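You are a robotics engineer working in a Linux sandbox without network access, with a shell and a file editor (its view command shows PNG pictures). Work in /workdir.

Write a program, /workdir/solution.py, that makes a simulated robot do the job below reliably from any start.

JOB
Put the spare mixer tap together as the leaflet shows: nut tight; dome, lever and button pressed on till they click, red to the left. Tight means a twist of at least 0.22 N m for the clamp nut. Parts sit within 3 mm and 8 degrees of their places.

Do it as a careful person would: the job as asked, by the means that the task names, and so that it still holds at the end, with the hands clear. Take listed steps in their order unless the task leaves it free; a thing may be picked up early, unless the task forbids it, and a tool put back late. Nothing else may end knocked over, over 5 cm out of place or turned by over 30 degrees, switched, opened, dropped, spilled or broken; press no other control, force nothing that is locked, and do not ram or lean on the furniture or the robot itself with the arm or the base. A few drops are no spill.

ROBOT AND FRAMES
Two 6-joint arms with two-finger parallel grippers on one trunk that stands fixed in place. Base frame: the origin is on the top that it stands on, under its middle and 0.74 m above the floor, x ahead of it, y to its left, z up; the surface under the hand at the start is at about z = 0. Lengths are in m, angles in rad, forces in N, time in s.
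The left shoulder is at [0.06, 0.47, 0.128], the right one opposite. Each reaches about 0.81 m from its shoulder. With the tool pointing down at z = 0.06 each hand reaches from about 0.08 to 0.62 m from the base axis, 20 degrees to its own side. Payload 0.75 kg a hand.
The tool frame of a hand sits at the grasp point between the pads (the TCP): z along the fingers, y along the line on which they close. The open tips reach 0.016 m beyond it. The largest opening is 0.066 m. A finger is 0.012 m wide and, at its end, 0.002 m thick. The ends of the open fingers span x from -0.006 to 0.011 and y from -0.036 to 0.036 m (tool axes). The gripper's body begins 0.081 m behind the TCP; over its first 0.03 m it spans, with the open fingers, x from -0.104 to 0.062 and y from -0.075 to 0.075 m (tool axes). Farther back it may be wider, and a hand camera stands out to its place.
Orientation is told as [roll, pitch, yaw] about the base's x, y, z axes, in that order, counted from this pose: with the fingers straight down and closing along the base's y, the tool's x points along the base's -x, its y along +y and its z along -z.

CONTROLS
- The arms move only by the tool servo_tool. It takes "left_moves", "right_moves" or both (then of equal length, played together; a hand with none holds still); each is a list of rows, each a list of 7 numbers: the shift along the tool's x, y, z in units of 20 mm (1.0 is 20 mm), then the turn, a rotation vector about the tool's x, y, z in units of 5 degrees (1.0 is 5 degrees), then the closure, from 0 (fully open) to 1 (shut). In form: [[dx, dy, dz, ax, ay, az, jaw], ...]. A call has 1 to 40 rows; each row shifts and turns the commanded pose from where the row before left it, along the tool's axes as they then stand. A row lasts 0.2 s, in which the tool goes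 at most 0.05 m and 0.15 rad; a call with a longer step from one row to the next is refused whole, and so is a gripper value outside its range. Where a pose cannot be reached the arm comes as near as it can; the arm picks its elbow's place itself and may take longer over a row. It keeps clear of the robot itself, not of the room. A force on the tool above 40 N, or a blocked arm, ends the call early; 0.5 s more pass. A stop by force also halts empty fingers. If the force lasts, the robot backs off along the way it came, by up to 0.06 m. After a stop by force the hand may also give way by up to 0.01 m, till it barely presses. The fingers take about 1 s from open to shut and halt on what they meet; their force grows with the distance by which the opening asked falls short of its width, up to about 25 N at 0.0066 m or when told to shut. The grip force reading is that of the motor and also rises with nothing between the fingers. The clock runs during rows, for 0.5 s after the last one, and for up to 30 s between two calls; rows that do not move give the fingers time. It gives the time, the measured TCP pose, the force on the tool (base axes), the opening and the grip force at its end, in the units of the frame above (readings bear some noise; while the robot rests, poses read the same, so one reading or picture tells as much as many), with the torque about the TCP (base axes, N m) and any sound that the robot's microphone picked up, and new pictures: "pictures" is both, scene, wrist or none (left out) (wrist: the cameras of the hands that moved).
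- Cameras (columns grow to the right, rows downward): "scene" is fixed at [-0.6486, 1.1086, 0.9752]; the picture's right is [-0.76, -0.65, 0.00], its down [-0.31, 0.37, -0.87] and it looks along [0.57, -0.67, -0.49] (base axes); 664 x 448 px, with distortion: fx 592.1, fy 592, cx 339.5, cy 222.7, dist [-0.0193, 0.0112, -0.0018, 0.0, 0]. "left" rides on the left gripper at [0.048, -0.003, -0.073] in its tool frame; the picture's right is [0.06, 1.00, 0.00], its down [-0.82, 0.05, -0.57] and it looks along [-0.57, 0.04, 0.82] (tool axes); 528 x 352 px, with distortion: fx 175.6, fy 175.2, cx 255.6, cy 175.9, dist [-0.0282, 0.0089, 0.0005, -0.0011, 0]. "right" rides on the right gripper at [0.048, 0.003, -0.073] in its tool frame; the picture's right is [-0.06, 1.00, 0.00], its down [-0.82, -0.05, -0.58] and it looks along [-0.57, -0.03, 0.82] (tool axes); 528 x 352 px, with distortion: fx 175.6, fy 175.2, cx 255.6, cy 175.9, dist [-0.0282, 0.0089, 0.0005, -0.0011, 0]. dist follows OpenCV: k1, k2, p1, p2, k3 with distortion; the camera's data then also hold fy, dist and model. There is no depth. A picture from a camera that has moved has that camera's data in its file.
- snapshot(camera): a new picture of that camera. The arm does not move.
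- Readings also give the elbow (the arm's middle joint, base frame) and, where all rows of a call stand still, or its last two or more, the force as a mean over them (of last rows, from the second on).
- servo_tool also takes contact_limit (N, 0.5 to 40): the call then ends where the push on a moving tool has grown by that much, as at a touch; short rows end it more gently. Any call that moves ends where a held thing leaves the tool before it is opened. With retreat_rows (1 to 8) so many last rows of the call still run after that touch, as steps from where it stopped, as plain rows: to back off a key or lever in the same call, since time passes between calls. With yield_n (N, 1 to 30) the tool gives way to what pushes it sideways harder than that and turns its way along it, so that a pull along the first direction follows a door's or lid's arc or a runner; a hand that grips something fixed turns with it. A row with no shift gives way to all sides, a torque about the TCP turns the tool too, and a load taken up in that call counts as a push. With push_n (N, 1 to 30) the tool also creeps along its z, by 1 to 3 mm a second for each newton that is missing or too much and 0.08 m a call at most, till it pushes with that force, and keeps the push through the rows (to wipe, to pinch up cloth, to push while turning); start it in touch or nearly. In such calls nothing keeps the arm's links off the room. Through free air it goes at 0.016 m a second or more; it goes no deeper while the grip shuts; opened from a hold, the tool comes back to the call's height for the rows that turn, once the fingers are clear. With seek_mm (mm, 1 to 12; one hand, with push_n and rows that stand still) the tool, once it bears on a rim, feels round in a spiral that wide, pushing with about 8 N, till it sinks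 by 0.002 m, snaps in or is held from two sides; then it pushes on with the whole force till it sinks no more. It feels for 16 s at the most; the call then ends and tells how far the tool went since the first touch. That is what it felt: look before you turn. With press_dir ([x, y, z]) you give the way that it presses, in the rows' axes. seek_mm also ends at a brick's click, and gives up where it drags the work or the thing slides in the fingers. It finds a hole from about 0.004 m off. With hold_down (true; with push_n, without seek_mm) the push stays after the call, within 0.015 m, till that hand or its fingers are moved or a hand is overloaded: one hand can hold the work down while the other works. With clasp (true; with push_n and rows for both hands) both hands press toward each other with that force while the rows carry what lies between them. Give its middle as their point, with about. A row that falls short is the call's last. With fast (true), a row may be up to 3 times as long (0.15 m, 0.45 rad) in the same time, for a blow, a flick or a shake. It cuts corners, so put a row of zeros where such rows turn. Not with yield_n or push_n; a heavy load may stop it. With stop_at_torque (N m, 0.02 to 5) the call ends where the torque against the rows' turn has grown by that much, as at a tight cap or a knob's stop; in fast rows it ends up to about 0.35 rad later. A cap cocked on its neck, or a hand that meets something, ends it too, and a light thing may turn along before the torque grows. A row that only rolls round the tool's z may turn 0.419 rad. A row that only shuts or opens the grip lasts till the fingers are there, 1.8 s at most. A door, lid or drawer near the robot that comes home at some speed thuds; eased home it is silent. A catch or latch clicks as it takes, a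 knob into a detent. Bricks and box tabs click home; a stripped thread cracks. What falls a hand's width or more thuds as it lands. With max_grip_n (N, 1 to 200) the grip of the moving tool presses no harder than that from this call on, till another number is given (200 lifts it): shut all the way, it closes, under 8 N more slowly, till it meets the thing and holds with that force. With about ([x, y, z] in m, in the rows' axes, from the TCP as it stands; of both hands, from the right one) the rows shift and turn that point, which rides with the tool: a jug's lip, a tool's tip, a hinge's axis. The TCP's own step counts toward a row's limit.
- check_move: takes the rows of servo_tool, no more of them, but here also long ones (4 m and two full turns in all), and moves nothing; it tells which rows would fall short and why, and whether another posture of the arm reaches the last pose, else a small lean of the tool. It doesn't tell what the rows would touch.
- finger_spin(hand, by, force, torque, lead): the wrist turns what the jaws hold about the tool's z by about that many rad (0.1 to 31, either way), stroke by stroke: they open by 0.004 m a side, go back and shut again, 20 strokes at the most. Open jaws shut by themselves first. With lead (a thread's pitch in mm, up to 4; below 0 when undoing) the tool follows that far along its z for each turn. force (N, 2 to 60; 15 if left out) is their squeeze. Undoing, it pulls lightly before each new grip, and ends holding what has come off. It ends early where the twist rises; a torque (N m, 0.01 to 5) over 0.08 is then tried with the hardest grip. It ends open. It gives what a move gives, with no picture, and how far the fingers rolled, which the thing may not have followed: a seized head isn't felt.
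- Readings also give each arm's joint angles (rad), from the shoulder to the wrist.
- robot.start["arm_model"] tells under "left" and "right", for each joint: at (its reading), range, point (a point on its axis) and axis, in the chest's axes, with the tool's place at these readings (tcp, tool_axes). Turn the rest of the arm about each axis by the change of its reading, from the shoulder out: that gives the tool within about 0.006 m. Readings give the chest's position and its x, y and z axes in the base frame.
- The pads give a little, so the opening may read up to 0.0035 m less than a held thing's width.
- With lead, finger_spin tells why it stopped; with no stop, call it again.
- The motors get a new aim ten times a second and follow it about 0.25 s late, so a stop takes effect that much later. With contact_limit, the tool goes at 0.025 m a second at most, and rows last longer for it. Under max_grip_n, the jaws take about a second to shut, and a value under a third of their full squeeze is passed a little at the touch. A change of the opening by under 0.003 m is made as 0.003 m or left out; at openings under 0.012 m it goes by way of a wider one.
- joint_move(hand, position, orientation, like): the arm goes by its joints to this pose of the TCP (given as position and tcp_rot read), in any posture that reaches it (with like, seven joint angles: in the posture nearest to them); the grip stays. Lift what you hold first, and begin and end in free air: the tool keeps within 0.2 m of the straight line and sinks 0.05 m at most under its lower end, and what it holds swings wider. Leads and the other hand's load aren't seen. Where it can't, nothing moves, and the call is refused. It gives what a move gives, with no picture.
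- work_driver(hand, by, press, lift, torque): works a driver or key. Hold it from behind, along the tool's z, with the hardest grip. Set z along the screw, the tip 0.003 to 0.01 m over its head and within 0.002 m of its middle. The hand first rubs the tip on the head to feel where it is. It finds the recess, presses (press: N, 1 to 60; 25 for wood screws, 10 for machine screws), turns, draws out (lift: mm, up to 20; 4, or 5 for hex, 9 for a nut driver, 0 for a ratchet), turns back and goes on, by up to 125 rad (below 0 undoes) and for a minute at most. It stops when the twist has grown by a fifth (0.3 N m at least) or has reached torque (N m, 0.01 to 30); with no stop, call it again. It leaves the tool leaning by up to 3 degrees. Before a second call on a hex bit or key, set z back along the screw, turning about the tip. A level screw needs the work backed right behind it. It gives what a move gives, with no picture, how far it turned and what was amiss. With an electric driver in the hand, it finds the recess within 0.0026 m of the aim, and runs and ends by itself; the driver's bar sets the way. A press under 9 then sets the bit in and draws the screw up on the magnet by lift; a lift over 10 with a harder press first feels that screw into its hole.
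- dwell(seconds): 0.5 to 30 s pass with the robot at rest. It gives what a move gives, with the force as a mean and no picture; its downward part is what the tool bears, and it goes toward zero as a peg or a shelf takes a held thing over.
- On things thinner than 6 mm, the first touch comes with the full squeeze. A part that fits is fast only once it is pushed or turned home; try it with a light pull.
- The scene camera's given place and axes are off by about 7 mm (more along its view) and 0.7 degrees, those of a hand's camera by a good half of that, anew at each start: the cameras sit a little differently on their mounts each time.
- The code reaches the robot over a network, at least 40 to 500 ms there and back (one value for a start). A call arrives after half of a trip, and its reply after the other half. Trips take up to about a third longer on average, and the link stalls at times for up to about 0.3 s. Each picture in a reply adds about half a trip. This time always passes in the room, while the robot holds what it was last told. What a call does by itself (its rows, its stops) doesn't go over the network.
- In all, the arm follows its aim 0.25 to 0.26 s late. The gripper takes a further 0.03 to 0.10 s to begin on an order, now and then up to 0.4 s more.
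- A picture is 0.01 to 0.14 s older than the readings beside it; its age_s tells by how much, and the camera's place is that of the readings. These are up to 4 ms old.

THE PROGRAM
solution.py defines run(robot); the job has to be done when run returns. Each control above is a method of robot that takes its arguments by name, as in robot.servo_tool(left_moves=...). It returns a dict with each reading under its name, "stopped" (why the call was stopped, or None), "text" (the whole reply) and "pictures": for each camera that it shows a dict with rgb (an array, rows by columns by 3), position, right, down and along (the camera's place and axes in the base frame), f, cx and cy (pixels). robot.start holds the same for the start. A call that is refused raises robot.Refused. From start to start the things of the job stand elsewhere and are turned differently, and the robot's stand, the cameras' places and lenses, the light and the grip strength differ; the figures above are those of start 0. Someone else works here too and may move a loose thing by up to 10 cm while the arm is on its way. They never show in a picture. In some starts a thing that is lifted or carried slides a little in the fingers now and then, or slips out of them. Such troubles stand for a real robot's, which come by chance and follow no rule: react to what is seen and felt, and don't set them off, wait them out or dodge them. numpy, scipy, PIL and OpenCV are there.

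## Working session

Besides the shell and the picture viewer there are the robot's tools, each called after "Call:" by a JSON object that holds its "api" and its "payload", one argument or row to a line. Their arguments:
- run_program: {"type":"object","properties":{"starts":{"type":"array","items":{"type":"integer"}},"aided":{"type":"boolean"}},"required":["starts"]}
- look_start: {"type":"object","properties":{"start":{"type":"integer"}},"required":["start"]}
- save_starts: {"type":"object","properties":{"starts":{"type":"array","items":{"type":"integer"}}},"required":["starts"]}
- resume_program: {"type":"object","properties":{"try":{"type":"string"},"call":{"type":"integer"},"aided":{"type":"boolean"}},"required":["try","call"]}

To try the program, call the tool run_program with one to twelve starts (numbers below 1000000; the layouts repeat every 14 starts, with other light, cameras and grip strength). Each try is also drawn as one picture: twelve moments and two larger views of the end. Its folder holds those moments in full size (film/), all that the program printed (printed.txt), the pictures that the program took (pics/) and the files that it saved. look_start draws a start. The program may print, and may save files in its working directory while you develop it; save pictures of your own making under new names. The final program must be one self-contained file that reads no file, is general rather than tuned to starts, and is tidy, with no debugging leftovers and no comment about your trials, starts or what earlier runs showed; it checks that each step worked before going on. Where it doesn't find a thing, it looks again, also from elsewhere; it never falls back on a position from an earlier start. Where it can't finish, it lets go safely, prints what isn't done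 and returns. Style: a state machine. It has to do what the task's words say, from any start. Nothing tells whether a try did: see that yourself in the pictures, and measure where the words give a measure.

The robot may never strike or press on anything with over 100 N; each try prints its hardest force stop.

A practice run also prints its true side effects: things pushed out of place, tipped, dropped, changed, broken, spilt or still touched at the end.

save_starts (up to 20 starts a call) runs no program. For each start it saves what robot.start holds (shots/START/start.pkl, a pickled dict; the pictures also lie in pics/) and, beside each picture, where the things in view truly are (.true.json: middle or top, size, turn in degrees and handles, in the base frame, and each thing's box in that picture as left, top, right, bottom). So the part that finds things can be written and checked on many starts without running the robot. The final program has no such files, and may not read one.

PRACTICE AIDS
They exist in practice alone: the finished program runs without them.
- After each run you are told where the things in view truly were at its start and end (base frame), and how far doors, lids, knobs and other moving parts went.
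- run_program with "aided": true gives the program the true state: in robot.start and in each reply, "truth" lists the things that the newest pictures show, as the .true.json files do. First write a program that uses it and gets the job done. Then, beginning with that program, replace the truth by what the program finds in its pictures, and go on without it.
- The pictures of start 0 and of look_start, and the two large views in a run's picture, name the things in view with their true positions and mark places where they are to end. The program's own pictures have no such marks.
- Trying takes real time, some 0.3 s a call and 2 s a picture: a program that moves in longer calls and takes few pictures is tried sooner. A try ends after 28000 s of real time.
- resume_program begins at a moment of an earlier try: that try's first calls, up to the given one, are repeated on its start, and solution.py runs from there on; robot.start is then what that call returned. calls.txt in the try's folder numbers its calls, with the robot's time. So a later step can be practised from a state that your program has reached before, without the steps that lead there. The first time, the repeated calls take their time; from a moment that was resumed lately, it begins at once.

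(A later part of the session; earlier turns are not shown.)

```bash
cd /workdir && cat src/h_parts.py src/e_hand.py src/e_move.py
```

```text
# ---------------------------------------------------------------- the parts, in the leaflet's order

ANY_GRIP = tuple((angle, 0.0) for angle in np.radians(np.arange(0, 360, 15)))
ON_FLATS = tuple((angle, 0.0) for angle in np.radians([0, 90, 180, 270]))
ALONG_ARM = ((0.0, 0.0), (np.pi, 0.0))
ACROSS_HANDLE = tuple((np.radians(side + skew), abs(skew) / 300) for side in (90, -90) for skew in range(-30, 31, 10))


@dataclass(frozen=True)
class Part:
    name: str
    shape: Shape
    score: float            # the least match that counts as a sighting
    side: int               # 1 if it is laid out on the left, -1 on the right
    height: float
    rim: float              # height of its foot where it has to be in line with the tap,
    rest: float             # where it is let go,
    seat: float             # and on the finished tap
    hold: float             # height on it at which it is gripped,
    depth: float            # how far the fingertips reach below that,
    width: float            # and the opening in the grip
    press: tuple            # the opening with which the fingertips press it down, and the height on it where they do
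    grips: tuple = ANY_GRIP     # headings of the tool in the part's frame, each with a cost
    force: float = 200
    aside: float = 0.0      # distance of the grip from its axis
    pad: float = 0.0        # height of the pad that it is laid out on
    keyed: bool = False     # goes on in one direction only
    clicks: bool = False


PARTS = [
    Part("base seal", SEAL, 1.0, 1, 4, 108, 107, 32, 2, 4.5, 5, (46, 4), force=15, aside=24, pad=8),
    Part("chrome plinth", PLINTH, 0.88, -1, 10, 108, 36, 36, 7, 2, 54.7, (46, 10)),
    Part("lower bearing ring", RING, 1.0, 1, 5, 108, 46, 46, 2.5, 4.5, 52, (46, 5), force=15, pad=8),
    Part("swivel spout", SPOUT, 0.8, 1, 40, 108, 51, 51, 36, 3, 52.5, (46, 40), ALONG_ARM),
    Part("upper bearing ring", RING, 1.0, 1, 5, 108, 91, 91, 2.5, 4.5, 52, (46, 5), force=15, pad=8),
    Part("cartridge", CARTRIDGE, 0.68, -1, 64, 108, 84, 74, 56, 4, 7.9, (17, 50), ON_FLATS, keyed=True),
    Part("clamp nut", NUT, 0.9, -1, 16, 113, 102, 97.3, 10, 4, 48, (36, 16)),
    Part("chrome dome", DOME, 0.76, -1, 22, 114, 101, 100, 8, 3, 55.4, (29, 22), clicks=True),
    Part("lever", LEVER, 0.85, -1, 28, 138, 124.5, 123.5, 10, 5, 42.8, (24, 23), ACROSS_HANDLE, keyed=True, clicks=True),
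    Part("index button", BUTTON, 0.95, 1, 11, 152, 147, 146, 7, 2, 23, (6, 11), keyed=True, clicks=True),
]
NUT_PITCH, NUT_TORQUE = 1.5, 0.3
SPOUT_DROOP = pose(axes=rotation([0.025, 0, 0]))        # on the tap, under the weight of its arm
MARGIN = 28.0       # between the top of the tap and what passes over it


# ---------------------------------------------------------------- the table

class Bench:
    """The trays, the tap as far as it is built, and the one piece that is being worked on."""

    def __init__(self, belief):
        self.belief = belief
        self.trays = [Thing(belief, paint + " tray", tray(paint), 0.6) for paint in ("green", "yellow")]
        self.tap = Thing(belief, "tap body", BODY, 0.8)
        self.piece = Thing(belief, None, None, None)
        self.landmarks = self.trays + [self.tap]
        self.things = self.landmarks + [self.piece]
        self.seated = []        # each part on the tap, with its pose there

    def take_up(self, part):
        self.piece.forget()
        self.piece.name, self.piece.shape, self.piece.score = part.name, part.shape, part.score

    def restack(self, seated):
        """Gives the tap the shape that it has with these parts on it."""
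        shapes = [part.shape.moved(frame) for part, frame in seated]
        self.tap.shape = replace(sum(shapes, BODY), paints=[BODY.paints[-1], shapes[-1].paints[0]]) if shapes else BODY
        self.tap.score = 0.5 if shapes else 0.8

    def clearance(self):
        """The height at which fingertips and loads pass over the tap."""
        tops = [BODY_TOP] + [frame[2, 3] + part.height for part, frame in self.seated]
        return max(tops) + MARGIN

    def on_axis(self, height):
        return placed(self.tap.pose(), UP * height)

    def floor(self, points):
        """The height of what lies under each point."""
        heights = np.zeros(len(points))
        for thing, size, top in zip(self.landmarks, [(97, 137), (97, 137), (90, 70)], [TRAY_FLOOR, TRAY_FLOOR, BOARD_TOP]):
            if thing.known:
                heights[(np.abs(placed(inverse(thing.pose()), points)[:, :2]) < size).all(1)] = top
        return heights

    def behind_tap(self, points, eye, margin):
        back = inverse(self.tap.pose())
        return any(replace(tube, inner=0).hides(placed(back, points), placed(back, eye), margin).any()
                   for tube in self.tap.shape.tubes)

    def leaves_room(self, tool):
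        """Whether an open gripper in this pose keeps off the tap."""
        corners = np.array([(4, 36, 10), (4, 44, -5), (-10, 51, -25), (15, 51, -25), (-104, 75, -81), (62, 75, -81)])
        hull = placed(tool, np.vstack([corners, corners * [1, -1, 1], corners[4:] * [1, 0, 1]]))
        return not self.behind_tap(hull, tool[:3, 3] + UP * 1000, 6)

    def slips(self, thing):
        """How a thing may have moved unnoticed: a little, and a lot."""
        if thing.parent is self.tap:
            return doubt(0, 1.5, 0.005, 0.06), doubt(1.5, 5, 0.12, 0.15)
        if thing.parent:
            return doubt(1.5, 1.5, 0.05, 0.05), doubt(4, 4, 0.15, 0.15)
        return doubt(4, 0, 0, 0.05), doubt(8, 4, 0.2, 0.12) if thing is self.piece else doubt(10, 0, 0, 0.12)

    def update(self, shot):
        """Follows all things in a picture.  Returns for each whether it was found, or None if it was out of view."""
        found = dict.fromkeys(self.things)
        for thing in self.things:
            if thing.known and np.linalg.norm(thing.pose()[:3, 3] - shot.hand.camera()[:3, 3]) < 480:
                least = 0.55 if thing in self.trays else 0.45
                share = follow(thing, shot, self.things, least, self.slips(thing))
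                found[thing] = None if share is None else share >= least
        return found

    def spot(self, thing, shot, pad=0.0):
        """Searches a picture for a thing.  Returns whether it was found."""
        is_piece = thing is self.piece
        saved, base = self.belief.save(), thing.base

        def floor(points):
            return self.floor(points) + pad if is_piece else np.zeros(len(points))

        for score, frame in search(thing.shape, shot, floor, np.array([340.0, 0, 0]), 500):
            if score < thing.score or is_piece and self.behind_tap(frame[None, :3, 3], shot.hand.camera()[:3, 3], 3):
                continue
            sight(thing, shot, frame, doubt(0, 0.3 + 0.6 * pad, 0.003))
            if (track(thing, shot, self.things, 0.55) or 0) >= 0.55:
                return True
            self.belief.restore(saved)
            thing.base = base
        return False

    def spot_on_tap(self, part, shot, turn):
        """Searches a picture for the piece at any height on the tap.  Returns whether it was found."""
        piece, saved, fits = self.piece, self.belief.save(), []
        paint = Shape([], part.shape.tubes, part.shape.paints[:1])
        for height in np.arange(part.seat, part.rim + 4, 4):
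            self.belief.restore(saved)
            piece.put(pose(UP * height) @ turned(turn), doubt(2 if height > part.rim - 4 else 0.5, 2, 0.04, 0.15), self.tap)
            share = track(piece, shot, self.things, 0) or 0
            hidden = Shape([], self.tap.shape.tubes, []).moved(inverse(piece.local()))
            if piece.local()[2, 3] > part.seat - 2.5:
                fits.append((share + match(paint + hidden, shot, piece.pose(), np.zeros((1, 3)))[0], piece.base, self.belief.save()))
        score, piece.base, best = max(fits, key=lambda fit: fit[0], default=(0, None, saved))
        self.belief.restore(best if score > 0.75 else saved)
        if score <= 0.75:
            piece.forget()
        return score

    def survey(self, shot):
        """Follows the landmarks in a picture, and searches it for those that are not where they were."""
        found = self.update(shot)
        for thing in self.landmarks:
            if found[thing] is False or not thing.known:
                found[thing] = self.spot(thing, shot)
        return found


# ---------------------------------------------------------------- choosing a grip

def grip_pose(part, frame, axes):
    """The tool's pose that holds a part with the middle of the pads' ends."""
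    point = placed(frame, UP * part.hold) - part.aside * unit(np.cross(frame[:3, 2], heading(tool_yaw(axes))))
    return pose(point - axes @ [3, 0, 16.5 - part.depth], axes)


def swing_to_front(tap, turn):
    """How far a spout with this turn on the tap has to swing, never by way of the far side."""
    front = wrap(yaw_of(tap) + np.pi / 2)
    return front - wrap(front + turn)


def best_turn(hand, bench, part, held):
    """The cost and the turn on the tap that suit an arm which holds a part so; None if it reaches none."""
    tap = bench.tap.pose()
    roll = tool_yaw(tap @ inverse(held)) - hand.outward(tap[:3, 3])
    turns = np.zeros(1) if part.keyed else np.r_[0, np.radians(np.arange(-60, 61, 20)) - roll]
    costs = 0.15 * np.abs(wrap(roll + turns))
    if part.shape is SPOUT:
        nozzle = tap[0, 3] + 150 * np.sin(yaw_of(tap) + turns)
        costs += 0.1 * np.abs(swing_to_front(tap, turns)) + 0.2 * (turns != 0) + np.maximum(nozzle - max(nozzle[0], 460), 0) / 50
    for cost, turn in sorted(zip(costs, turns)):
        if hand.reaches(*(tap @ pose(UP * z) @ turned(turn) @ inverse(held) for z in (bench.clearance(), part.rest))):
            return cost, turn
    return None


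def best_grip(hand, bench, part, grips, favoured=0.0):
    """The cost and the tool's axes of the best grip on the piece, or None.  favoured is a roll of the wrist."""
    frame = bench.piece.pose()
    upright, outward = pose(frame[:3, 3]) @ turned(yaw_of(frame)), hand.outward(frame[:3, 3])
    options = [(lean + cost + 0.05 * abs(wrap(yaw_of(frame) + angle - outward - favoured)), angle, lean)
               for lean in LEANS for angle, cost in grips]
    best, short = None, set()
    for cost, angle, lean in sorted(options):
        if best and cost > best[0] - 0.01:
            break
        axes = tool_axes(yaw_of(frame) + angle, lean)
        tool = grip_pose(part, upright, axes)
        if lean in short or not (bench.leaves_room(tool) and hand.reaches(tool, raised(tool, bench.clearance()))):
            continue
        turn = best_turn(hand, bench, part, inverse(tool) @ upright)
        if turn is None and not part.keyed:
            short.add(lean)
        if turn and (best is None or cost + turn[0] < best[0]):
            best = cost + turn[0], axes
    return best


# ---------------------------------------------------------------- arms

JOINTS = [0, 1, 3, 4, 5, 6]
WIDEST = 66.0
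LEANS = np.radians(np.arange(0, 41, 5))


class Chain:
    """An arm as its readings tell it."""

    def __init__(self, start, side):
        model, chest = start["arm_model"][side], np.array(start["chest position"])
        self.rest = np.array(model["at"])[JOINTS]
        self.points = 1000 * (np.array(model["point"])[JOINTS] + chest)
        self.axes = unit(np.array(model["axis"])[JOINTS])
        self.tool = pose(1000 * (model["tcp"] + chest), Rotation.from_matrix(np.transpose(model["tool_axes"])).as_matrix())
        self.limits = np.array(model["range"])[JOINTS] + [0.12, -0.12]
        self.limits[2, 0] = 0.42

    def forward(self, joints):
        """The tool's pose, and a point on each joint's axis with that axis."""
        turn, shift, points, axes = np.eye(3), np.zeros(3), [], []
        for point, axis, angle in zip(self.points, self.axes, joints - self.rest):
            point, axis = turn @ point + shift, turn @ axis
            step = rotation(axis * angle)
            turn, shift = step @ turn, step @ (shift - point) + point
            points.append(point)
            axes.append(axis)
        return pose(shift, turn) @ self.tool, np.array(points), np.array(axes)

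    def solve(self, goal, joints):
        """Joint angles near the given ones that bring the tool to the goal, or None."""
        scale = np.array([1, 1, 1, 300, 300, 300])
        for _ in range(40):
            tool, points, axes = self.forward(joints)
            error = difference(goal, tool) * scale
            if np.abs(error).max() < 1e-3:
                return joints
            jacobian = np.vstack([np.cross(axes, tool[:3, 3] - points).T, 300 * axes.T])
            step = np.linalg.solve(jacobian.T @ jacobian + np.eye(6), jacobian.T @ error)
            joints = joints + step * min(1, 0.4 / np.abs(step).max())
        return None

    def loads(self, joints):
        """A rough measure, in N m, of the arm's weight on each joint."""
        tool, points, axes = self.forward(joints)
        middles = (points[1] + points[2]) / 2, (points[2] + points[4]) / 2, (points[4] + tool[:3, 3]) / 2
        return sum(0.0085 * (np.cross(UP, middle - points) * axes).sum(1) * (np.arange(6) <= last)
                   for middle, last in zip(middles, (1, 2, 5)))


class Arm:
    """Where a hand and its camera truly are."""

    WANDER = np.array([0.8, 0.8, 0.8, 0.004, 0.004, 0.004])

    def __init__(self, start, side, belief):
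        self.side, self.belief = side, belief
        self.sign = 1 if side == "left" else -1
        self.chain = Chain(start, side)
        self.offset, self.sag = belief.add([0.03] * 6), belief.add([0.012] * 6)
        self.stand, self.wander = belief.add(doubt(3, 3, 0.006, 0.006)), belief.add(self.WANDER)
        self.mounting = belief.add([4, 3, 4.5, 0.004, 0.004, 0.004])
        s = self.sign
        axes = np.transpose([(0.0599 * s, 0.9982, 0), (-0.8167, 0.0489 * s, -0.575), (-0.5739, 0.0346 * s, 0.8182)])
        self.drawn_mount = pose((47.6, -2.8 * s, -73.5), Rotation.from_matrix(axes).as_matrix())
        self.joints = self.chain.rest
        self.read(start)

    def read(self, reply):
        axes = Rotation.from_euler("xyz", reply[self.side + "_tcp_rot"]).as_matrix() @ FINGERS_DOWN
        self.reading = pose(1000 * np.array(reply[self.side + "_position"]), axes)
        self.opening = 1000 * reply[self.side + "_grip_width"]
        coarse = np.array(reply[self.side + "_joint angles"])[JOINTS]
        joints = self.chain.solve(self.reading, coarse)
        joints = coarse if joints is None else joints
        self.belief.fade(self.wander, np.exp(-np.linalg.norm(joints - self.joints) / 1.5 - 0.002), self.WANDER)
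        self.joints, self.loads = joints, self.chain.loads(joints)

    def bent(self, joints, loads):
        return joints + self.belief.mean[self.offset] + self.belief.mean[self.sag] * loads

    def footing(self):
        shoulder = pose(self.chain.points[1])
        return shoulder @ nudge(self.belief.mean[self.stand]) @ inverse(shoulder)

    def pose(self):
        tool = self.chain.forward(self.bent(self.joints, self.loads))[0]
        return self.footing() @ tool @ nudge(self.belief.mean[self.wander])

    def jacobian(self):
        _, points, axes = self.chain.forward(self.bent(self.joints, self.loads))
        result = np.zeros((6, Belief.SIZE))
        result[:, self.offset] = np.vstack([np.cross(points, axes).T, axes.T])
        result[:, self.sag] = result[:, self.offset] * self.loads
        result[:, self.stand] = twist_map(pose(self.chain.points[1]))
        result[:, self.wander] = twist_map(self.pose())
        return result

    def mount(self):
        error = self.belief.mean[self.mounting]
        return pose(self.drawn_mount[:3, 3] + error[:3], rotation(error[3:]) @ self.drawn_mount[:3, :3])

    def camera(self):
        return self.pose() @ self.mount()

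    def camera_jacobian(self):
        result = self.jacobian()
        result[:, self.mounting] = twist_map(self.pose() @ pose(self.mount()[:3, 3]))
        return result

    def joints_for(self, goal, joints):
        """The readings, near the given ones, at which the tool is truly at the goal; None if out of reach."""
        wanted = inverse(self.footing()) @ goal @ inverse(nudge(self.belief.mean[self.wander]))
        bent = self.chain.solve(wanted, joints)
        if bent is None:
            return None
        joints = bent
        for _ in range(3):
            joints = joints + bent - self.bent(joints, self.chain.loads(joints))
        inside = (joints > self.chain.limits[:, 0]) & (joints < self.chain.limits[:, 1])
        return joints if inside.all() else None

    def outward(self, point):
        """The heading from the shoulder to a point."""
        return np.arctan2(*(point - self.chain.points[1])[1::-1])

    def posture(self, goal):
        """As joints_for, from any posture."""
        outward = self.outward(goal[:3, 3])
        seed = np.array([-self.sign * outward, 0.1, 1.6, 0, 1.4, self.sign * wrap(tool_yaw(goal) - outward)])
        return self.joints_for(goal, seed)

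    def reaches(self, *goals):
        """Whether all these poses can be taken with some bend left in the elbow."""
        return all(joints is not None and joints[2] > 0.55 for joints in map(self.posture, goals))

    def stance(self, point, yaw=None):
        """The most upright pose in reach that has the fingertips at a point, or None."""
        yaw = self.outward(point) if yaw is None else yaw
        return next((tool for tool in (tips_at(point, tool_axes(yaw, lean)) for lean in LEANS) if self.reaches(tool)), None)


class Trouble(Exception):
    """A step did not go as planned."""


class Hand(Arm):
    """Moves an arm in true places, making up for the friction in its joints."""

    def __init__(self, robot, side, belief):
        super().__init__(robot.start, side, belief)
        self.robot = robot
        self.command = self.reading     # where the last row left the commanded pose
        self.slack = self.joints        # the command under which the joints rest without strain
        self.gap = WIDEST               # the opening that is asked of the fingers
        self.clicks = 0

    def send(self, commands, **options):
        """Plays commanded joint angles as rows.  Returns the last reply."""
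        rows, ends, last = [], [], self.command
        for command in commands:
            step = difference(self.chain.forward(command)[0], last)
            count = int(max(np.linalg.norm(step[:3]) / 45, np.linalg.norm(step[3:]) / 0.14)) + 1
            for _ in range(count):
                back = last[:3, :3].T / count
                rows.append(np.r_[back @ step[:3] / 20, np.degrees(back @ step[3:]) / 5, 1 - self.gap / WIDEST].tolist())
                last = pose(last[:3, 3] + step[:3] / count, rotation(step[3:] / count) @ last[:3, :3])
                ends.append(last)
        for first in range(0, len(rows), 40):
            reply = self.robot.servo_tool(**{self.side + "_moves": rows[first:first + 40]}, **options)
            self.read(reply)
            self.command = ends[first:first + 40][-1]
            self.clicks += "snap" in str(reply.get("heard"))
            if "now the measured" in reply["text"]:
                self.command, self.slack = self.reading, self.joints + self.friction(self.joints)[0]
            if reply["stopped"]:
                break
        return reply

    def shot(self):
        return Shot(self, self.send([self.slack], pictures="wrist")["pictures"][self.side])

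    def grip(self, gap, force=200):
        self.gap = min(gap, WIDEST)
        self.send([self.slack], max_grip_n=force)

    def path(self, start, end, pace):
        """Joint angles along a straight line, in steps of about pace that start and end gently."""
        first, last = self.chain.forward(start)[0][:3, 3], self.chain.forward(end)[0][:3, 3]
        count = int(1.3 * max(np.linalg.norm(last - first) / pace, np.abs(end - start).max() / 0.13)) + 1
        shares = np.arange(1, count + 1) / count
        path = []
        for share in (shares + 0.5 - 0.5 * np.cos(np.pi * shares)) / 2:
            between = start + share * (end - start)
            joints = self.chain.solve(pose(first + share * (last - first), self.chain.forward(between)[0][:3, :3]), between)
            path.append(between if joints is None or joints[2] < 0.35 else joints)
        return path

    def friction(self, joints):
        """The middle and half the width of the band in which a command leaves each joint at rest."""
        _, shoulder, elbow = self.chain.loads(joints)[:3]
        return (np.array([0, 11 - 2.35 * shoulder, 22 - 6.8 * elbow, 0, 0, 0]) / 1000,
                np.array([2.2, 7.5 + 1.6 * abs(shoulder), 7, 3.5, 3.5, 3.5]) / 1000)

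    def move(self, *goals, pace=30.0, onward=False, **options):
        """Takes the tool through true poses to within a few mm.  Returns whether a force or a torque stopped it.

        An onward move keeps the strain that the last one left, and may meet something."""
        path = [self.joints]
        for goal in goals:
            joints = None if goal is None else self.posture(goal)
            if joints is None:
                raise Trouble(f"a place is out of the {self.side} hand's reach")
            path += self.path(path[-1], joints, pace)
        strain = onward * (self.slack - self.joints - self.friction(self.joints)[0])
        commands, ahead = [], np.zeros(6)
        for before, joints in zip(path, path[1:]):
            (middle, half), step = self.friction(joints), joints - before
            ahead = ahead + (np.sign(step) * half - ahead) * (1 - np.exp(-np.abs(step) / 0.003))
            commands.append(joints + middle + strain + ahead)
        self.slack = path[-1] + middle + strain
        stopped = self.send(commands + [commands[-1], self.slack], **options)["stopped"]
        if stopped and (not onward or "left the tool" in stopped):
            raise Trouble(stopped)
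        return bool(stopped)

    def home_in(self, goal, leeway=0.9):
        """Repeats short moves till the tool is within a mm of a goal as seen from above, and within a leeway in height."""
        for _ in range(5):
            self.move(goal, pace=4, onward=True)
            if (np.abs(difference(goal, self.pose())[:3]) < [0.9, 0.9, leeway]).all():
                break

    def lead(self):
        """How far the command lies below the tool.  Each mm of it presses with about 0.7 N."""
        return self.chain.forward(self.joints + self.friction(self.joints)[0])[0][2, 3] - self.command[2, 3]

    def sink(self, goal_at, height, end, lead, stride=4.0):
        """Goes down through goal_at(height) to the end, a click, or till it presses with that lead.  Returns the height."""
        clicks, step = self.clicks, stride
        for _ in range(30):
            wanted = max(end, height - step)
            stopped = self.move(goal_at(wanted), pace=0.75 * stride, onward=True)
            height = wanted + self.pose()[2, 3] - goal_at(wanted)[2, 3]
            if stopped or self.clicks > clicks or self.lead() > lead or height < end + 1:
                break
            step = stride if height > wanted + 2 else 12
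        return height
```

```bash
cd /workdir && cat src/a_geom.py src/b_shapes.py src/c_shot.py
```

```text
"""Puts the spare mixer tap together.

The hand cameras follow the outlines of the parts.  One Kalman filter holds where the parts are and how far
each arm truly is from its readings, and all moves are planned in these true places.  A state machine takes
part after part through: find, pick, line up, put on, fasten, check.

Lengths are in mm and angles in rad; poses are 4 x 4 matrices.  In a part's own frame z is up, the origin
is the middle of its foot, and the front of the tap lies toward -y.
"""
from dataclasses import dataclass, field, replace
from enum import Enum, auto
from functools import cached_property

import cv2
import numpy as np
from scipy.spatial.transform import Rotation


# ---------------------------------------------------------------- geometry

UP = np.array([0.0, 0.0, 1.0])
FINGERS_DOWN = np.diag([-1.0, 1.0, -1.0])
TIPS = np.array([4.0, 0.0, 17.0])       # the point between the fingertips, in the tool's frame


def rotation(vector):
    return cv2.Rodrigues(np.array(vector, float))[0]


def rotation_vector(matrix):
    return Rotation.from_matrix(matrix).as_rotvec()


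def pose(position=(0, 0, 0), axes=np.eye(3)):
    result = np.eye(4)
    result[:3, :3], result[:3, 3] = axes, position
    return result


def turned(yaw):
    return pose(axes=rotation(UP * yaw))


def raised(frame, height):
    return pose(UP * height) @ frame


def nudge(step):
    """The pose of a small shift and turn, given as six numbers."""
    return pose(step[:3], rotation(step[3:]))


def difference(goal, frame):
    """The shift and turn, in base axes, that lead from a frame to a goal."""
    return np.r_[goal[:3, 3] - frame[:3, 3], rotation_vector(goal[:3, :3] @ frame[:3, :3].T)]


def inverse(frame):
    return pose(-frame[:3, :3].T @ frame[:3, 3], frame[:3, :3].T)


def placed(frame, points):
    return np.asarray(points, float) @ frame[:3, :3].T + frame[:3, 3]


def twist_map(frame):
    """Maps a nudge of a frame to a twist about the base's origin."""
    result = np.zeros((6, 6))
    result[:3, :3] = result[3:, 3:] = frame[:3, :3]
    result[:3, 3:] = np.cross(frame[:3, 3], frame[:3, :3].T).T
    return result


def yaw_of(frame):
    return np.arctan2(frame[1, 0] - frame[0, 1], frame[0, 0] + frame[1, 1])


def tilt_of(frame):
    return np.arccos(np.clip(frame[2, 2], -1, 1))


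def wrap(angle):
    return (angle + np.pi) % (2 * np.pi) - np.pi


def heading(yaw):
    return np.array([np.cos(yaw), np.sin(yaw), 0.0])


def unit(vectors):
    return vectors / (np.linalg.norm(vectors, axis=-1, keepdims=True) + 1e-12)


def tool_axes(yaw, lean):
    """Fingers down, leaning their tips toward the heading yaw and closing across it."""
    return rotation(UP * yaw) @ rotation([0, -lean, 0]) @ FINGERS_DOWN


def tool_yaw(tool):
    return np.arctan2(-tool[0, 1], tool[1, 1])


def tips_at(point, axes):
    return pose(point - axes @ TIPS, axes)


# ---------------------------------------------------------------- shapes

@dataclass
class Edge:
    """Points on an edge or on a stroke of paint.  Seen from outside, the material lies to the left of the tangents."""
    points: np.ndarray
    tangents: np.ndarray
    look: str
    facing: np.ndarray = None       # if given, a point counts only where this vector is toward the eye

    def moved(self, frame):
        turn = frame[:3, :3].T
        return Edge(placed(frame, self.points), self.tangents @ turn, self.look,
                    None if self.facing is None else self.facing @ turn)

    @property
    def round(self):
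        radii = np.hypot(*self.points[:, :2].T)
        return np.ptp(radii) < 3 and np.hypot(*self.points[:, :2].mean(0)) < 0.3 * radii.mean()


@dataclass
class Tube:
    """A solid round its frame's z.  It hides what is behind it; with a look, its flanks are edges."""
    inner: float
    outer: float
    bottom: float
    top: float
    look: str = None
    frame: np.ndarray = field(default_factory=pose)

    def moved(self, frame):
        return replace(self, frame=frame @ self.frame)

    @property
    def round(self):
        return np.hypot(*self.frame[:2, 3]) < 3

    def flanks(self, eye):
        eye = placed(inverse(self.frame), eye)
        distance = np.hypot(eye[0], eye[1])
        if self.look is None or distance < self.outer + 2:
            return []
        toward, half = np.arctan2(eye[1], eye[0]), np.arccos(self.outer / distance)
        edges = []
        for side in (-1, 1):
            foot = self.outer * heading(toward + side * half)
            ends = placed(self.frame, [foot + UP * self.bottom, foot + UP * self.top][::side])
            edges.append(line(*ends, self.look))
        return edges

    def hides(self, points, eye, margin):
        back = inverse(self.frame)
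        points = placed(back, points)
        rays = placed(back, eye) - points + 1e-9
        a = (self.bottom - margin - points[:, 2]) / rays[:, 2]
        b = (self.top + margin - points[:, 2]) / rays[:, 2]
        enter, leave = np.maximum(np.minimum(a, b), 0), np.minimum(np.maximum(a, b), 1)
        nearest = np.clip(-(points[:, :2] * rays[:, :2]).sum(1) / (rays[:, :2] ** 2).sum(1), enter, leave)
        radii = [np.linalg.norm(points[:, :2] + t[:, None] * rays[:, :2], axis=1) for t in (nearest, enter, leave)]
        return (leave > enter) & (radii[0] < self.outer + margin) & (np.maximum(*radii[1:]) > self.inner - margin)


@dataclass
class Shape:
    edges: list
    tubes: list
    paints: list

    def __add__(self, other):
        return Shape(self.edges + other.edges, self.tubes + other.tubes, self.paints + other.paints)

    def moved(self, frame):
        return Shape(*([item.moved(frame) for item in items] for items in (self.edges, self.tubes, self.paints)))

    def core(self):
        """What looks the same however the shape is turned."""
        return Shape(*([item for item in items if item.round] for items in (self.edges, self.tubes, self.paints)))

    def visible(self, edges, eye):
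        """Points, tangents, looks and edge numbers of what an eye in the shape's frame can see of some edges."""
        points = np.vstack([edge.points for edge in edges])
        number = np.repeat(np.arange(len(edges)), [len(edge.points) for edge in edges])
        seen = np.concatenate([np.ones(len(edge.points), bool) if edge.facing is None
                               else (edge.facing * (eye - edge.points)).sum(1) > 0 for edge in edges])
        for tube in self.tubes:
            seen &= ~tube.hides(points, eye, -0.3)
        looks = np.array([edge.look for edge in edges])[number]
        return points[seen], np.vstack([edge.tangents for edge in edges])[seen], looks[seen], number[seen]

    def outline(self, eye):
        return self.visible(self.edges + [edge for tube in self.tubes for edge in tube.flanks(eye)], eye)


def circle(radius, z, look, side=0, gap=0.0):
    """A negative radius makes a hole's edge.  side 1 keeps the near half and -1 the far half; gap leaves the front out."""
    count = int(np.clip(1.7 * abs(radius), 20, 44))
    angles = (np.arange(count) + 0.5) * 2 * np.pi / count
    angles = angles[np.abs(wrap(angles + np.pi / 2)) > gap]
    outward = np.c_[np.cos(angles), np.sin(angles), 0 * angles]
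    return Edge(abs(radius) * outward + UP * z, np.sign(radius) * np.cross(UP, outward), look,
                side * outward if side else None)


def line(start, end, look, facing=None):
    start, end = np.array(start, float), np.array(end, float)
    count = int(np.clip(np.linalg.norm(end - start) / 3, 3, 22))
    share = (np.arange(count)[:, None] + 1) / (count + 1)
    return Edge(start + share * (end - start), np.tile(unit(end - start), (count, 1)), look,
                None if facing is None else np.tile(facing, (count, 1)))


def polyline(corners, look, facing=None):
    return [line(start, end, look, facing) for start, end in zip(corners, corners[1:])]


def rectangle(half_x, half_y, z, look, side=0, corner=0.0):
    edges = []
    for quarter in range(4):
        outward, along = heading(quarter * np.pi / 2), heading((quarter + 1) * np.pi / 2)
        out, half = (half_y, half_x - corner) if quarter % 2 else (half_x, half_y - corner)
        middle = out * outward + UP * z
        edges.append(line(middle - half * along, middle + half * along, look, side * outward if side else None))
    return edges


def bar(radius, start, end, look=None):
    """A round bar that lies in the plane x = 0."""
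    along = unit(np.subtract(end, start))
    axes = np.column_stack([[1, 0, 0], np.cross(along, [1, 0, 0]), along])
    return Tube(0, radius, 0, np.linalg.norm(np.subtract(end, start)), look, pose(start, axes))


def tray(paint):
    return Shape(rectangle(99.2, 139.2, 11, "hue", -1, 15) + rectangle(96.9, 136.9, 1.5, "hue", 1, 15), [],
                 [circle(90, TRAY_FLOOR, paint), circle(20, TRAY_FLOOR, paint),
                  *rectangle(91, 131, TRAY_FLOOR, paint), *rectangle(108, 148, 5, "not " + paint)])


TRAY_FLOOR, BOARD_TOP, BODY_TOP = 4.0, 30.0, 108.0

BODY = Shape([circle(20.8, 106.3, "any", -1, gap=0.25), circle(-18.05, BODY_TOP, "any", gap=0.25),
              circle(20.7, 31.2, "any"), circle(20.6, 55.5, "line"), circle(20.6, 83.6, "line"),
              line([3.5, -20.5, 88], [3.5, -20.5, 106], "any"), line([-3.5, -20.5, 88], [-3.5, -20.5, 106], "any"),
              *rectangle(89.7, 69.7, BOARD_TOP, "any")],
             [Tube(18.05, 20.7, BOARD_TOP, 106.5, "any")],
             [circle(20.7, 45, "brass", 1), circle(20.7, 70, "brass", 1), circle(20.7, 95, "brass", 1),
              line([-32, -57, BOARD_TOP], [32, -57, BOARD_TOP], "ink")])
SEAL = Shape([circle(27.6, 4, "dark", -1), circle(27.6, 0, "dark", 1), circle(-21.2, 4, "dark", 1), circle(-21.2, 0, "dark", -1)],
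             [Tube(21.2, 27.5, 0, 4)], [circle(24.4, 4, "black"), circle(14, 4, "green wood")])
PLINTH = Shape([circle(27.6, 10, "any"), circle(-21.4, 10, "any")], [Tube(21.5, 27.5, 0, 10)],
               [circle(24.5, 10, "chrome"), circle(10, 0, "yellow brass wood")])
RING = Shape([circle(26.4, 4.8, "light"), circle(-21.2, 4.8, "light")], [Tube(21.3, 26.3, 0, 4.8)],
             [circle(23.8, 4.8, "white"), circle(14, 4.8, "green wood")])
SPOUT = Shape([circle(26.4, 40, "any"), circle(-21.1, 40, "any"), circle(26.4, 0, "any", 1),
               circle(11.1, 54, "any").moved(pose((0, -139.5, 0)))],
              [Tube(21.1, 26.4, 0, 40, "any"), bar(7.4, (0, -32, 22.4), (0, -126, 45.7), "any"),
               Tube(0, 11, 22, 54, frame=pose((0, -139.5, 0)))],
              [circle(23.8, 40, "chrome"), circle(38, 0, "not grey white"), line((0, -40, 32), (0, -124, 53), "chrome")])
CARTRIDGE = Shape([circle(17.4, 37, "blue"), circle(17.2, 1, "blue", 1), circle(12, 50, "light"),
                   circle(-12, 37, "blue", 1), *rectangle(4.4, 4.4, 64, "light"),
                   *polyline([(-2.8, -19.5, 36), (-2.8, -19.5, 17), (2.8, -19.5, 17), (2.8, -19.5, 36)], "light", (0, -1, 0))],
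                  [Tube(0, 17.2, 0, 37, "blue"), Tube(0, 12, 37, 50), Tube(0, 4.4, 50, 64)],
                  [circle(14.7, 37, "blue"), circle(17.2, 9, "blue", 1), circle(8.5, 50, "grey white"),
                   line((0, -19.5, 18), (0, -19.5, 35), "grey white", (0, -1, 0))])
NUT = Shape([circle(24.1, 16, "any", -1), circle(-12.4, 16, "any"), circle(27.2, 0, "any", 1)],
            [Tube(12.5, 24, 0, 16), Tube(12.5, 27, 0, 3)], [circle(16, 16, "brass glare yellow"), circle(22, 16, "brass glare yellow"), circle(33, 0, "yellow green wood")])
DOME = Shape([circle(-12.5, 22, "any"), circle(28.2, 14, "any")], [Tube(12.7, 28, 0, 14), Tube(12.7, 18, 14, 21)],
             [circle(16, 21.5, "chrome"), circle(23, 18.5, "chrome"), circle(36, 0, "not grey white")])
LEVER = Shape([circle(7.1, 27.5, "light"), circle(21.4, 18.3, "any", gap=0.5), circle(18, 23, "any"),
               *polyline([(-7.7, -25, 18.5), (-7.7, -86, 26.8), (7.7, -86, 26.8), (7.7, -25, 18.5)], "any")],
              [Tube(0, 21.4, 0, 18.3), Tube(0, 18, 18.3, 23), Tube(0, 7, 23, 27.5)],
              [circle(3.5, 27.5, "white"), circle(13, 23, "chrome"), circle(34, 0, "not grey white"),
               line((0, -28, 19), (0, -82, 26), "chrome")])
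BUTTON = Shape([circle(9.9, 11, "dark"), circle(11.9, 10, "light", -1), line([0, 9, 11], [0, -9, 11], "blue")],
               [Tube(0, 11.9, 0, 10)],
               [circle(6, 11, "red blue"), line((-5, -7, 11), (-5, 7, 11), "red"), line((5, -7, 11), (5, 7, 11), "blue")])
# ---------------------------------------------------------------- pictures

# The edge of a finger as a hand camera sees it: tool axes, with y counted from the pad's face.
FINGER = np.array([(15.23, 17.79, -20.0), (8.03, 0.42, 17.5), (-1.67, -0.12, 16.07), (-22.8, 5.77, -41.92)])
# Colours as log(green / red), log(blue / green) and log(brightness), and how much each of the three varies.
PAINTS = {"green": ((0.16, -0.24, 4.9), (0.09, 0.12, 0.5)), "yellow": ((-0.14, -0.66, 5.2), (0.07, 0.12, 0.4)),
          "wood": ((-0.25, -0.40, 5.1), (0.07, 0.08, 0.4)), "brass": ((-0.42, -0.95, 4.9), (0.16, 0.28, 0.5)),
          "white": ((-0.02, -0.09, 5.35), (0.07, 0.08, 0.2)), "grey": ((-0.10, -0.18, 4.8), (0.08, 0.1, 0.35)),
          "black": ((-0.06, -0.12, 3.8), (0.14, 0.14, 0.35)), "red": ((-0.90, -0.12, 5.1), (0.28, 0.15, 0.5)),
          "blue": ((0.24, 0.36, 4.9), (0.16, 0.18, 0.6)), "glare": ((-0.04, -0.33, 5.5), (0.06, 0.16, 0.07))}
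STEP = 0.5      # pixels between the samples of a profile across an edge


def finger_corners(opening):
    right = FINGER + [0, opening / 2, 0]
    return right, (right * [1, -1, 1])[::-1]


def sample(image, spots):
    spots = spots.astype(np.float32)
    return cv2.remap(image, spots[..., 0], spots[..., 1], cv2.INTER_LINEAR, borderMode=cv2.BORDER_REPLICATE)


class Shot:
    """One picture of a hand camera."""

    def __init__(self, hand, picture):
        self.hand = hand
        self.rgb = picture["rgb"]
        self.focal = np.array([picture["f"], picture["fy"]]) * 0.994
        self.middle = np.array([picture["cx"], picture["cy"]])
        self.distortion = picture["dist"]
        self.image = cv2.GaussianBlur(self.rgb.astype(np.float32), (0, 0), 0.7)
        logs = np.log(self.image + 12)
        self.hue = 150 * (logs - logs.mean(2, keepdims=True))
        self.maps = {}

    def pixels(self, points):
        """Where points, given in the camera's frame, appear."""
        depth = np.maximum(points[..., 2], 1.0)
        x, y = points[..., 0] / depth, points[..., 1] / depth
        square = np.minimum(x * x + y * y, 6)
        k1, k2, p1, p2, _ = self.distortion
        gain = 1 + k1 * square + k2 * square * square
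        bent = np.stack([x * gain + 2 * p1 * x * y + p2 * (square + 2 * x * x),
                         y * gain + 2 * p2 * x * y + p1 * (square + 2 * y * y)], -1)
        return bent * self.focal + self.middle

    @cached_property
    def free(self):
        """Mask of the pixels that show neither the fingers nor the picture's border."""
        mask = np.ones(self.rgb.shape[:2], np.uint8)
        for corners in finger_corners(self.hand.opening):
            a, b, c, d = self.pixels(placed(inverse(self.hand.mount()), corners))
            wedge = [b, c, c + 600 * unit(d - c), b + 600 * unit(a - b)]
            cv2.fillConvexPoly(mask, np.round(wedge).astype(np.int32), 0)
        return cv2.erode(mask, np.ones((7, 7), np.uint8), borderValue=0)

    def shows(self, spots):
        index = np.clip(np.round(spots), 0, np.array(self.free.shape[::-1]) - 1).astype(int)
        return self.free[index[..., 1], index[..., 0]] > 0

    @cached_property
    def grain(self):
        """The doubled direction of the edge at each pixel, as a vector that is shorter than 1 for a faint one."""
        logs = np.log(self.image + 12)
        dx, dy = (cv2.Sobel(logs, -1, *order, scale=1 / 8) for order in ((1, 0), (0, 1)))
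        xx, xy, yy = (dx * dx).sum(2), (dx * dy).sum(2), (dy * dy).sum(2)
        return cv2.GaussianBlur(np.dstack([yy - xx, -2 * xy]) * (self.free / (xx + yy + 0.04 ** 2))[..., None], (0, 0), 0.6)

    @cached_property
    def chances(self):
        """For each paint, the chance that a pixel shows it."""
        logs = np.log(self.rgb.astype(np.float32) + 8)
        colour = np.dstack([np.diff(cv2.GaussianBlur(logs, (0, 0), 0.5)), logs.max(2)])
        odds = {paint: (1 + (((colour - mean) / spread) ** 2).sum(2) / 6) ** -4.5 / np.prod(spread)
                for paint, (mean, spread) in PAINTS.items()}
        total = sum(odds.values())
        chances = {paint: np.float32(odd / total) for paint, odd in odds.items()}
        chances["chrome"] = chances["grey"] + 0.7 * (chances["white"] + chances["black"])
        light = logs.mean(2)
        strokes = cv2.morphologyEx(cv2.GaussianBlur(light, (0, 0), 0.5), cv2.MORPH_BLACKHAT, np.ones((7, 7)))
        chances["ink"] = np.minimum(cv2.dilate(strokes, np.ones((5, 5))) / 0.35, 1)
        return chances

    def evidence(self, look):
        """From -1 to 1, how well each pixel agrees with a look such as "red blue" or "not green"."""
        if look not in self.maps:
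            agrees = 2 * sum(self.chances[word] for word in look.split() if word != "not") - 1
            self.maps[look] = self.free * (-agrees if look.startswith("not") else agrees)
        return self.maps[look]

    def profiles(self, spots, inward, looks, reach):
        """How strong an edge of the wanted look is, from -reach to reach pixels across each spot."""
        offsets = np.arange(-reach - 2, reach + 2 + STEP / 2, STEP)
        across = spots[:, None] + offsets[:, None] * inward[:, None]
        along = inward[:, None, ::-1] * [1, -1]
        colour, hue = (sum(sample(image, across + k * along) for k in (-1, 0, 1)) / 3
                       for image in (self.image, self.hue))
        rise, hue_rise = ((values[:, 6:-2] - values[:, 2:-6]) / 2 for values in (colour, hue))
        size, light = np.linalg.norm(rise, axis=2), colour.sum(2) / 1.7
        agrees = {"any": True, "light": rise[..., 1:].sum(2) > 0, "dark": rise.sum(2) < 0,
                  "blue": hue_rise[..., 2] > hue_rise[..., 0]}
        strength = {look: size * sign for look, sign in agrees.items()}
        strength["hue"] = np.linalg.norm(hue_rise, axis=2)
        strength["line"] = np.maximum(np.minimum(light[:, :-8], light[:, 8:]) - light[:, 4:-4], 0)
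        return np.array([strength[look][row] for row, look in enumerate(looks)])


def nearest_peaks(profiles, expected, width):
    """Offset and strength of the edge that each profile has near the expected offset."""
    before, here, after = profiles[:, :-2], profiles[:, 1:-1], profiles[:, 2:]
    offsets = (np.arange(here.shape[1]) - (here.shape[1] - 1) / 2) * STEP
    offsets = offsets + STEP * np.clip(0.5 * (after - before) / (2 * here - before - after + 1e-6), -1, 1)
    here = here * ((here >= before) & (here > after))
    best = (np.sqrt(here) * np.exp(-0.5 * ((offsets - expected[:, None]) / width) ** 2)).argmax(1)
    rows = np.arange(len(profiles))
    return offsets[rows, best], here[rows, best]


def best_guess(profiles, jacobian, covariance):
    """The likely step that brings most points of an outline onto edges, by a random search that narrows."""
    random = np.random.default_rng(0)
    values, vectors = np.linalg.eigh(covariance)
    root = vectors * np.sqrt(np.maximum(values, 0))
    motion = (jacobian @ root / STEP).astype(np.float32)
    crest = profiles / (profiles + 8)
    crest = (crest - cv2.GaussianBlur(crest, (25, 1), 6)).astype(np.float32)
    values, vectors = np.linalg.eigh(motion.T @ motion / len(motion))
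    guesses = 1.3 * random.normal(size=(2400, 6))
    rows = np.arange(len(profiles))
    for blur in (3.0, 2.0, 1.2, 0.8):
        table = cv2.GaussianBlur(crest, (13, 1), blur)
        columns = np.clip(guesses @ motion.T + table.shape[1] / 2, 0, table.shape[1] - 1).astype(int)
        score = table[rows, columns].sum(1) - 0.12 * (guesses ** 2).sum(1)
        best = guesses[np.argsort(-score)[:40]]
        spread = vectors * np.minimum(0.6 * blur / np.sqrt(np.maximum(values, 1e-9)), 0.15 * blur)
        guesses = np.vstack([best, np.repeat(best, 30, 0) + random.normal(size=(1200, 6)) @ spread.T])
    return root @ best[0]
```

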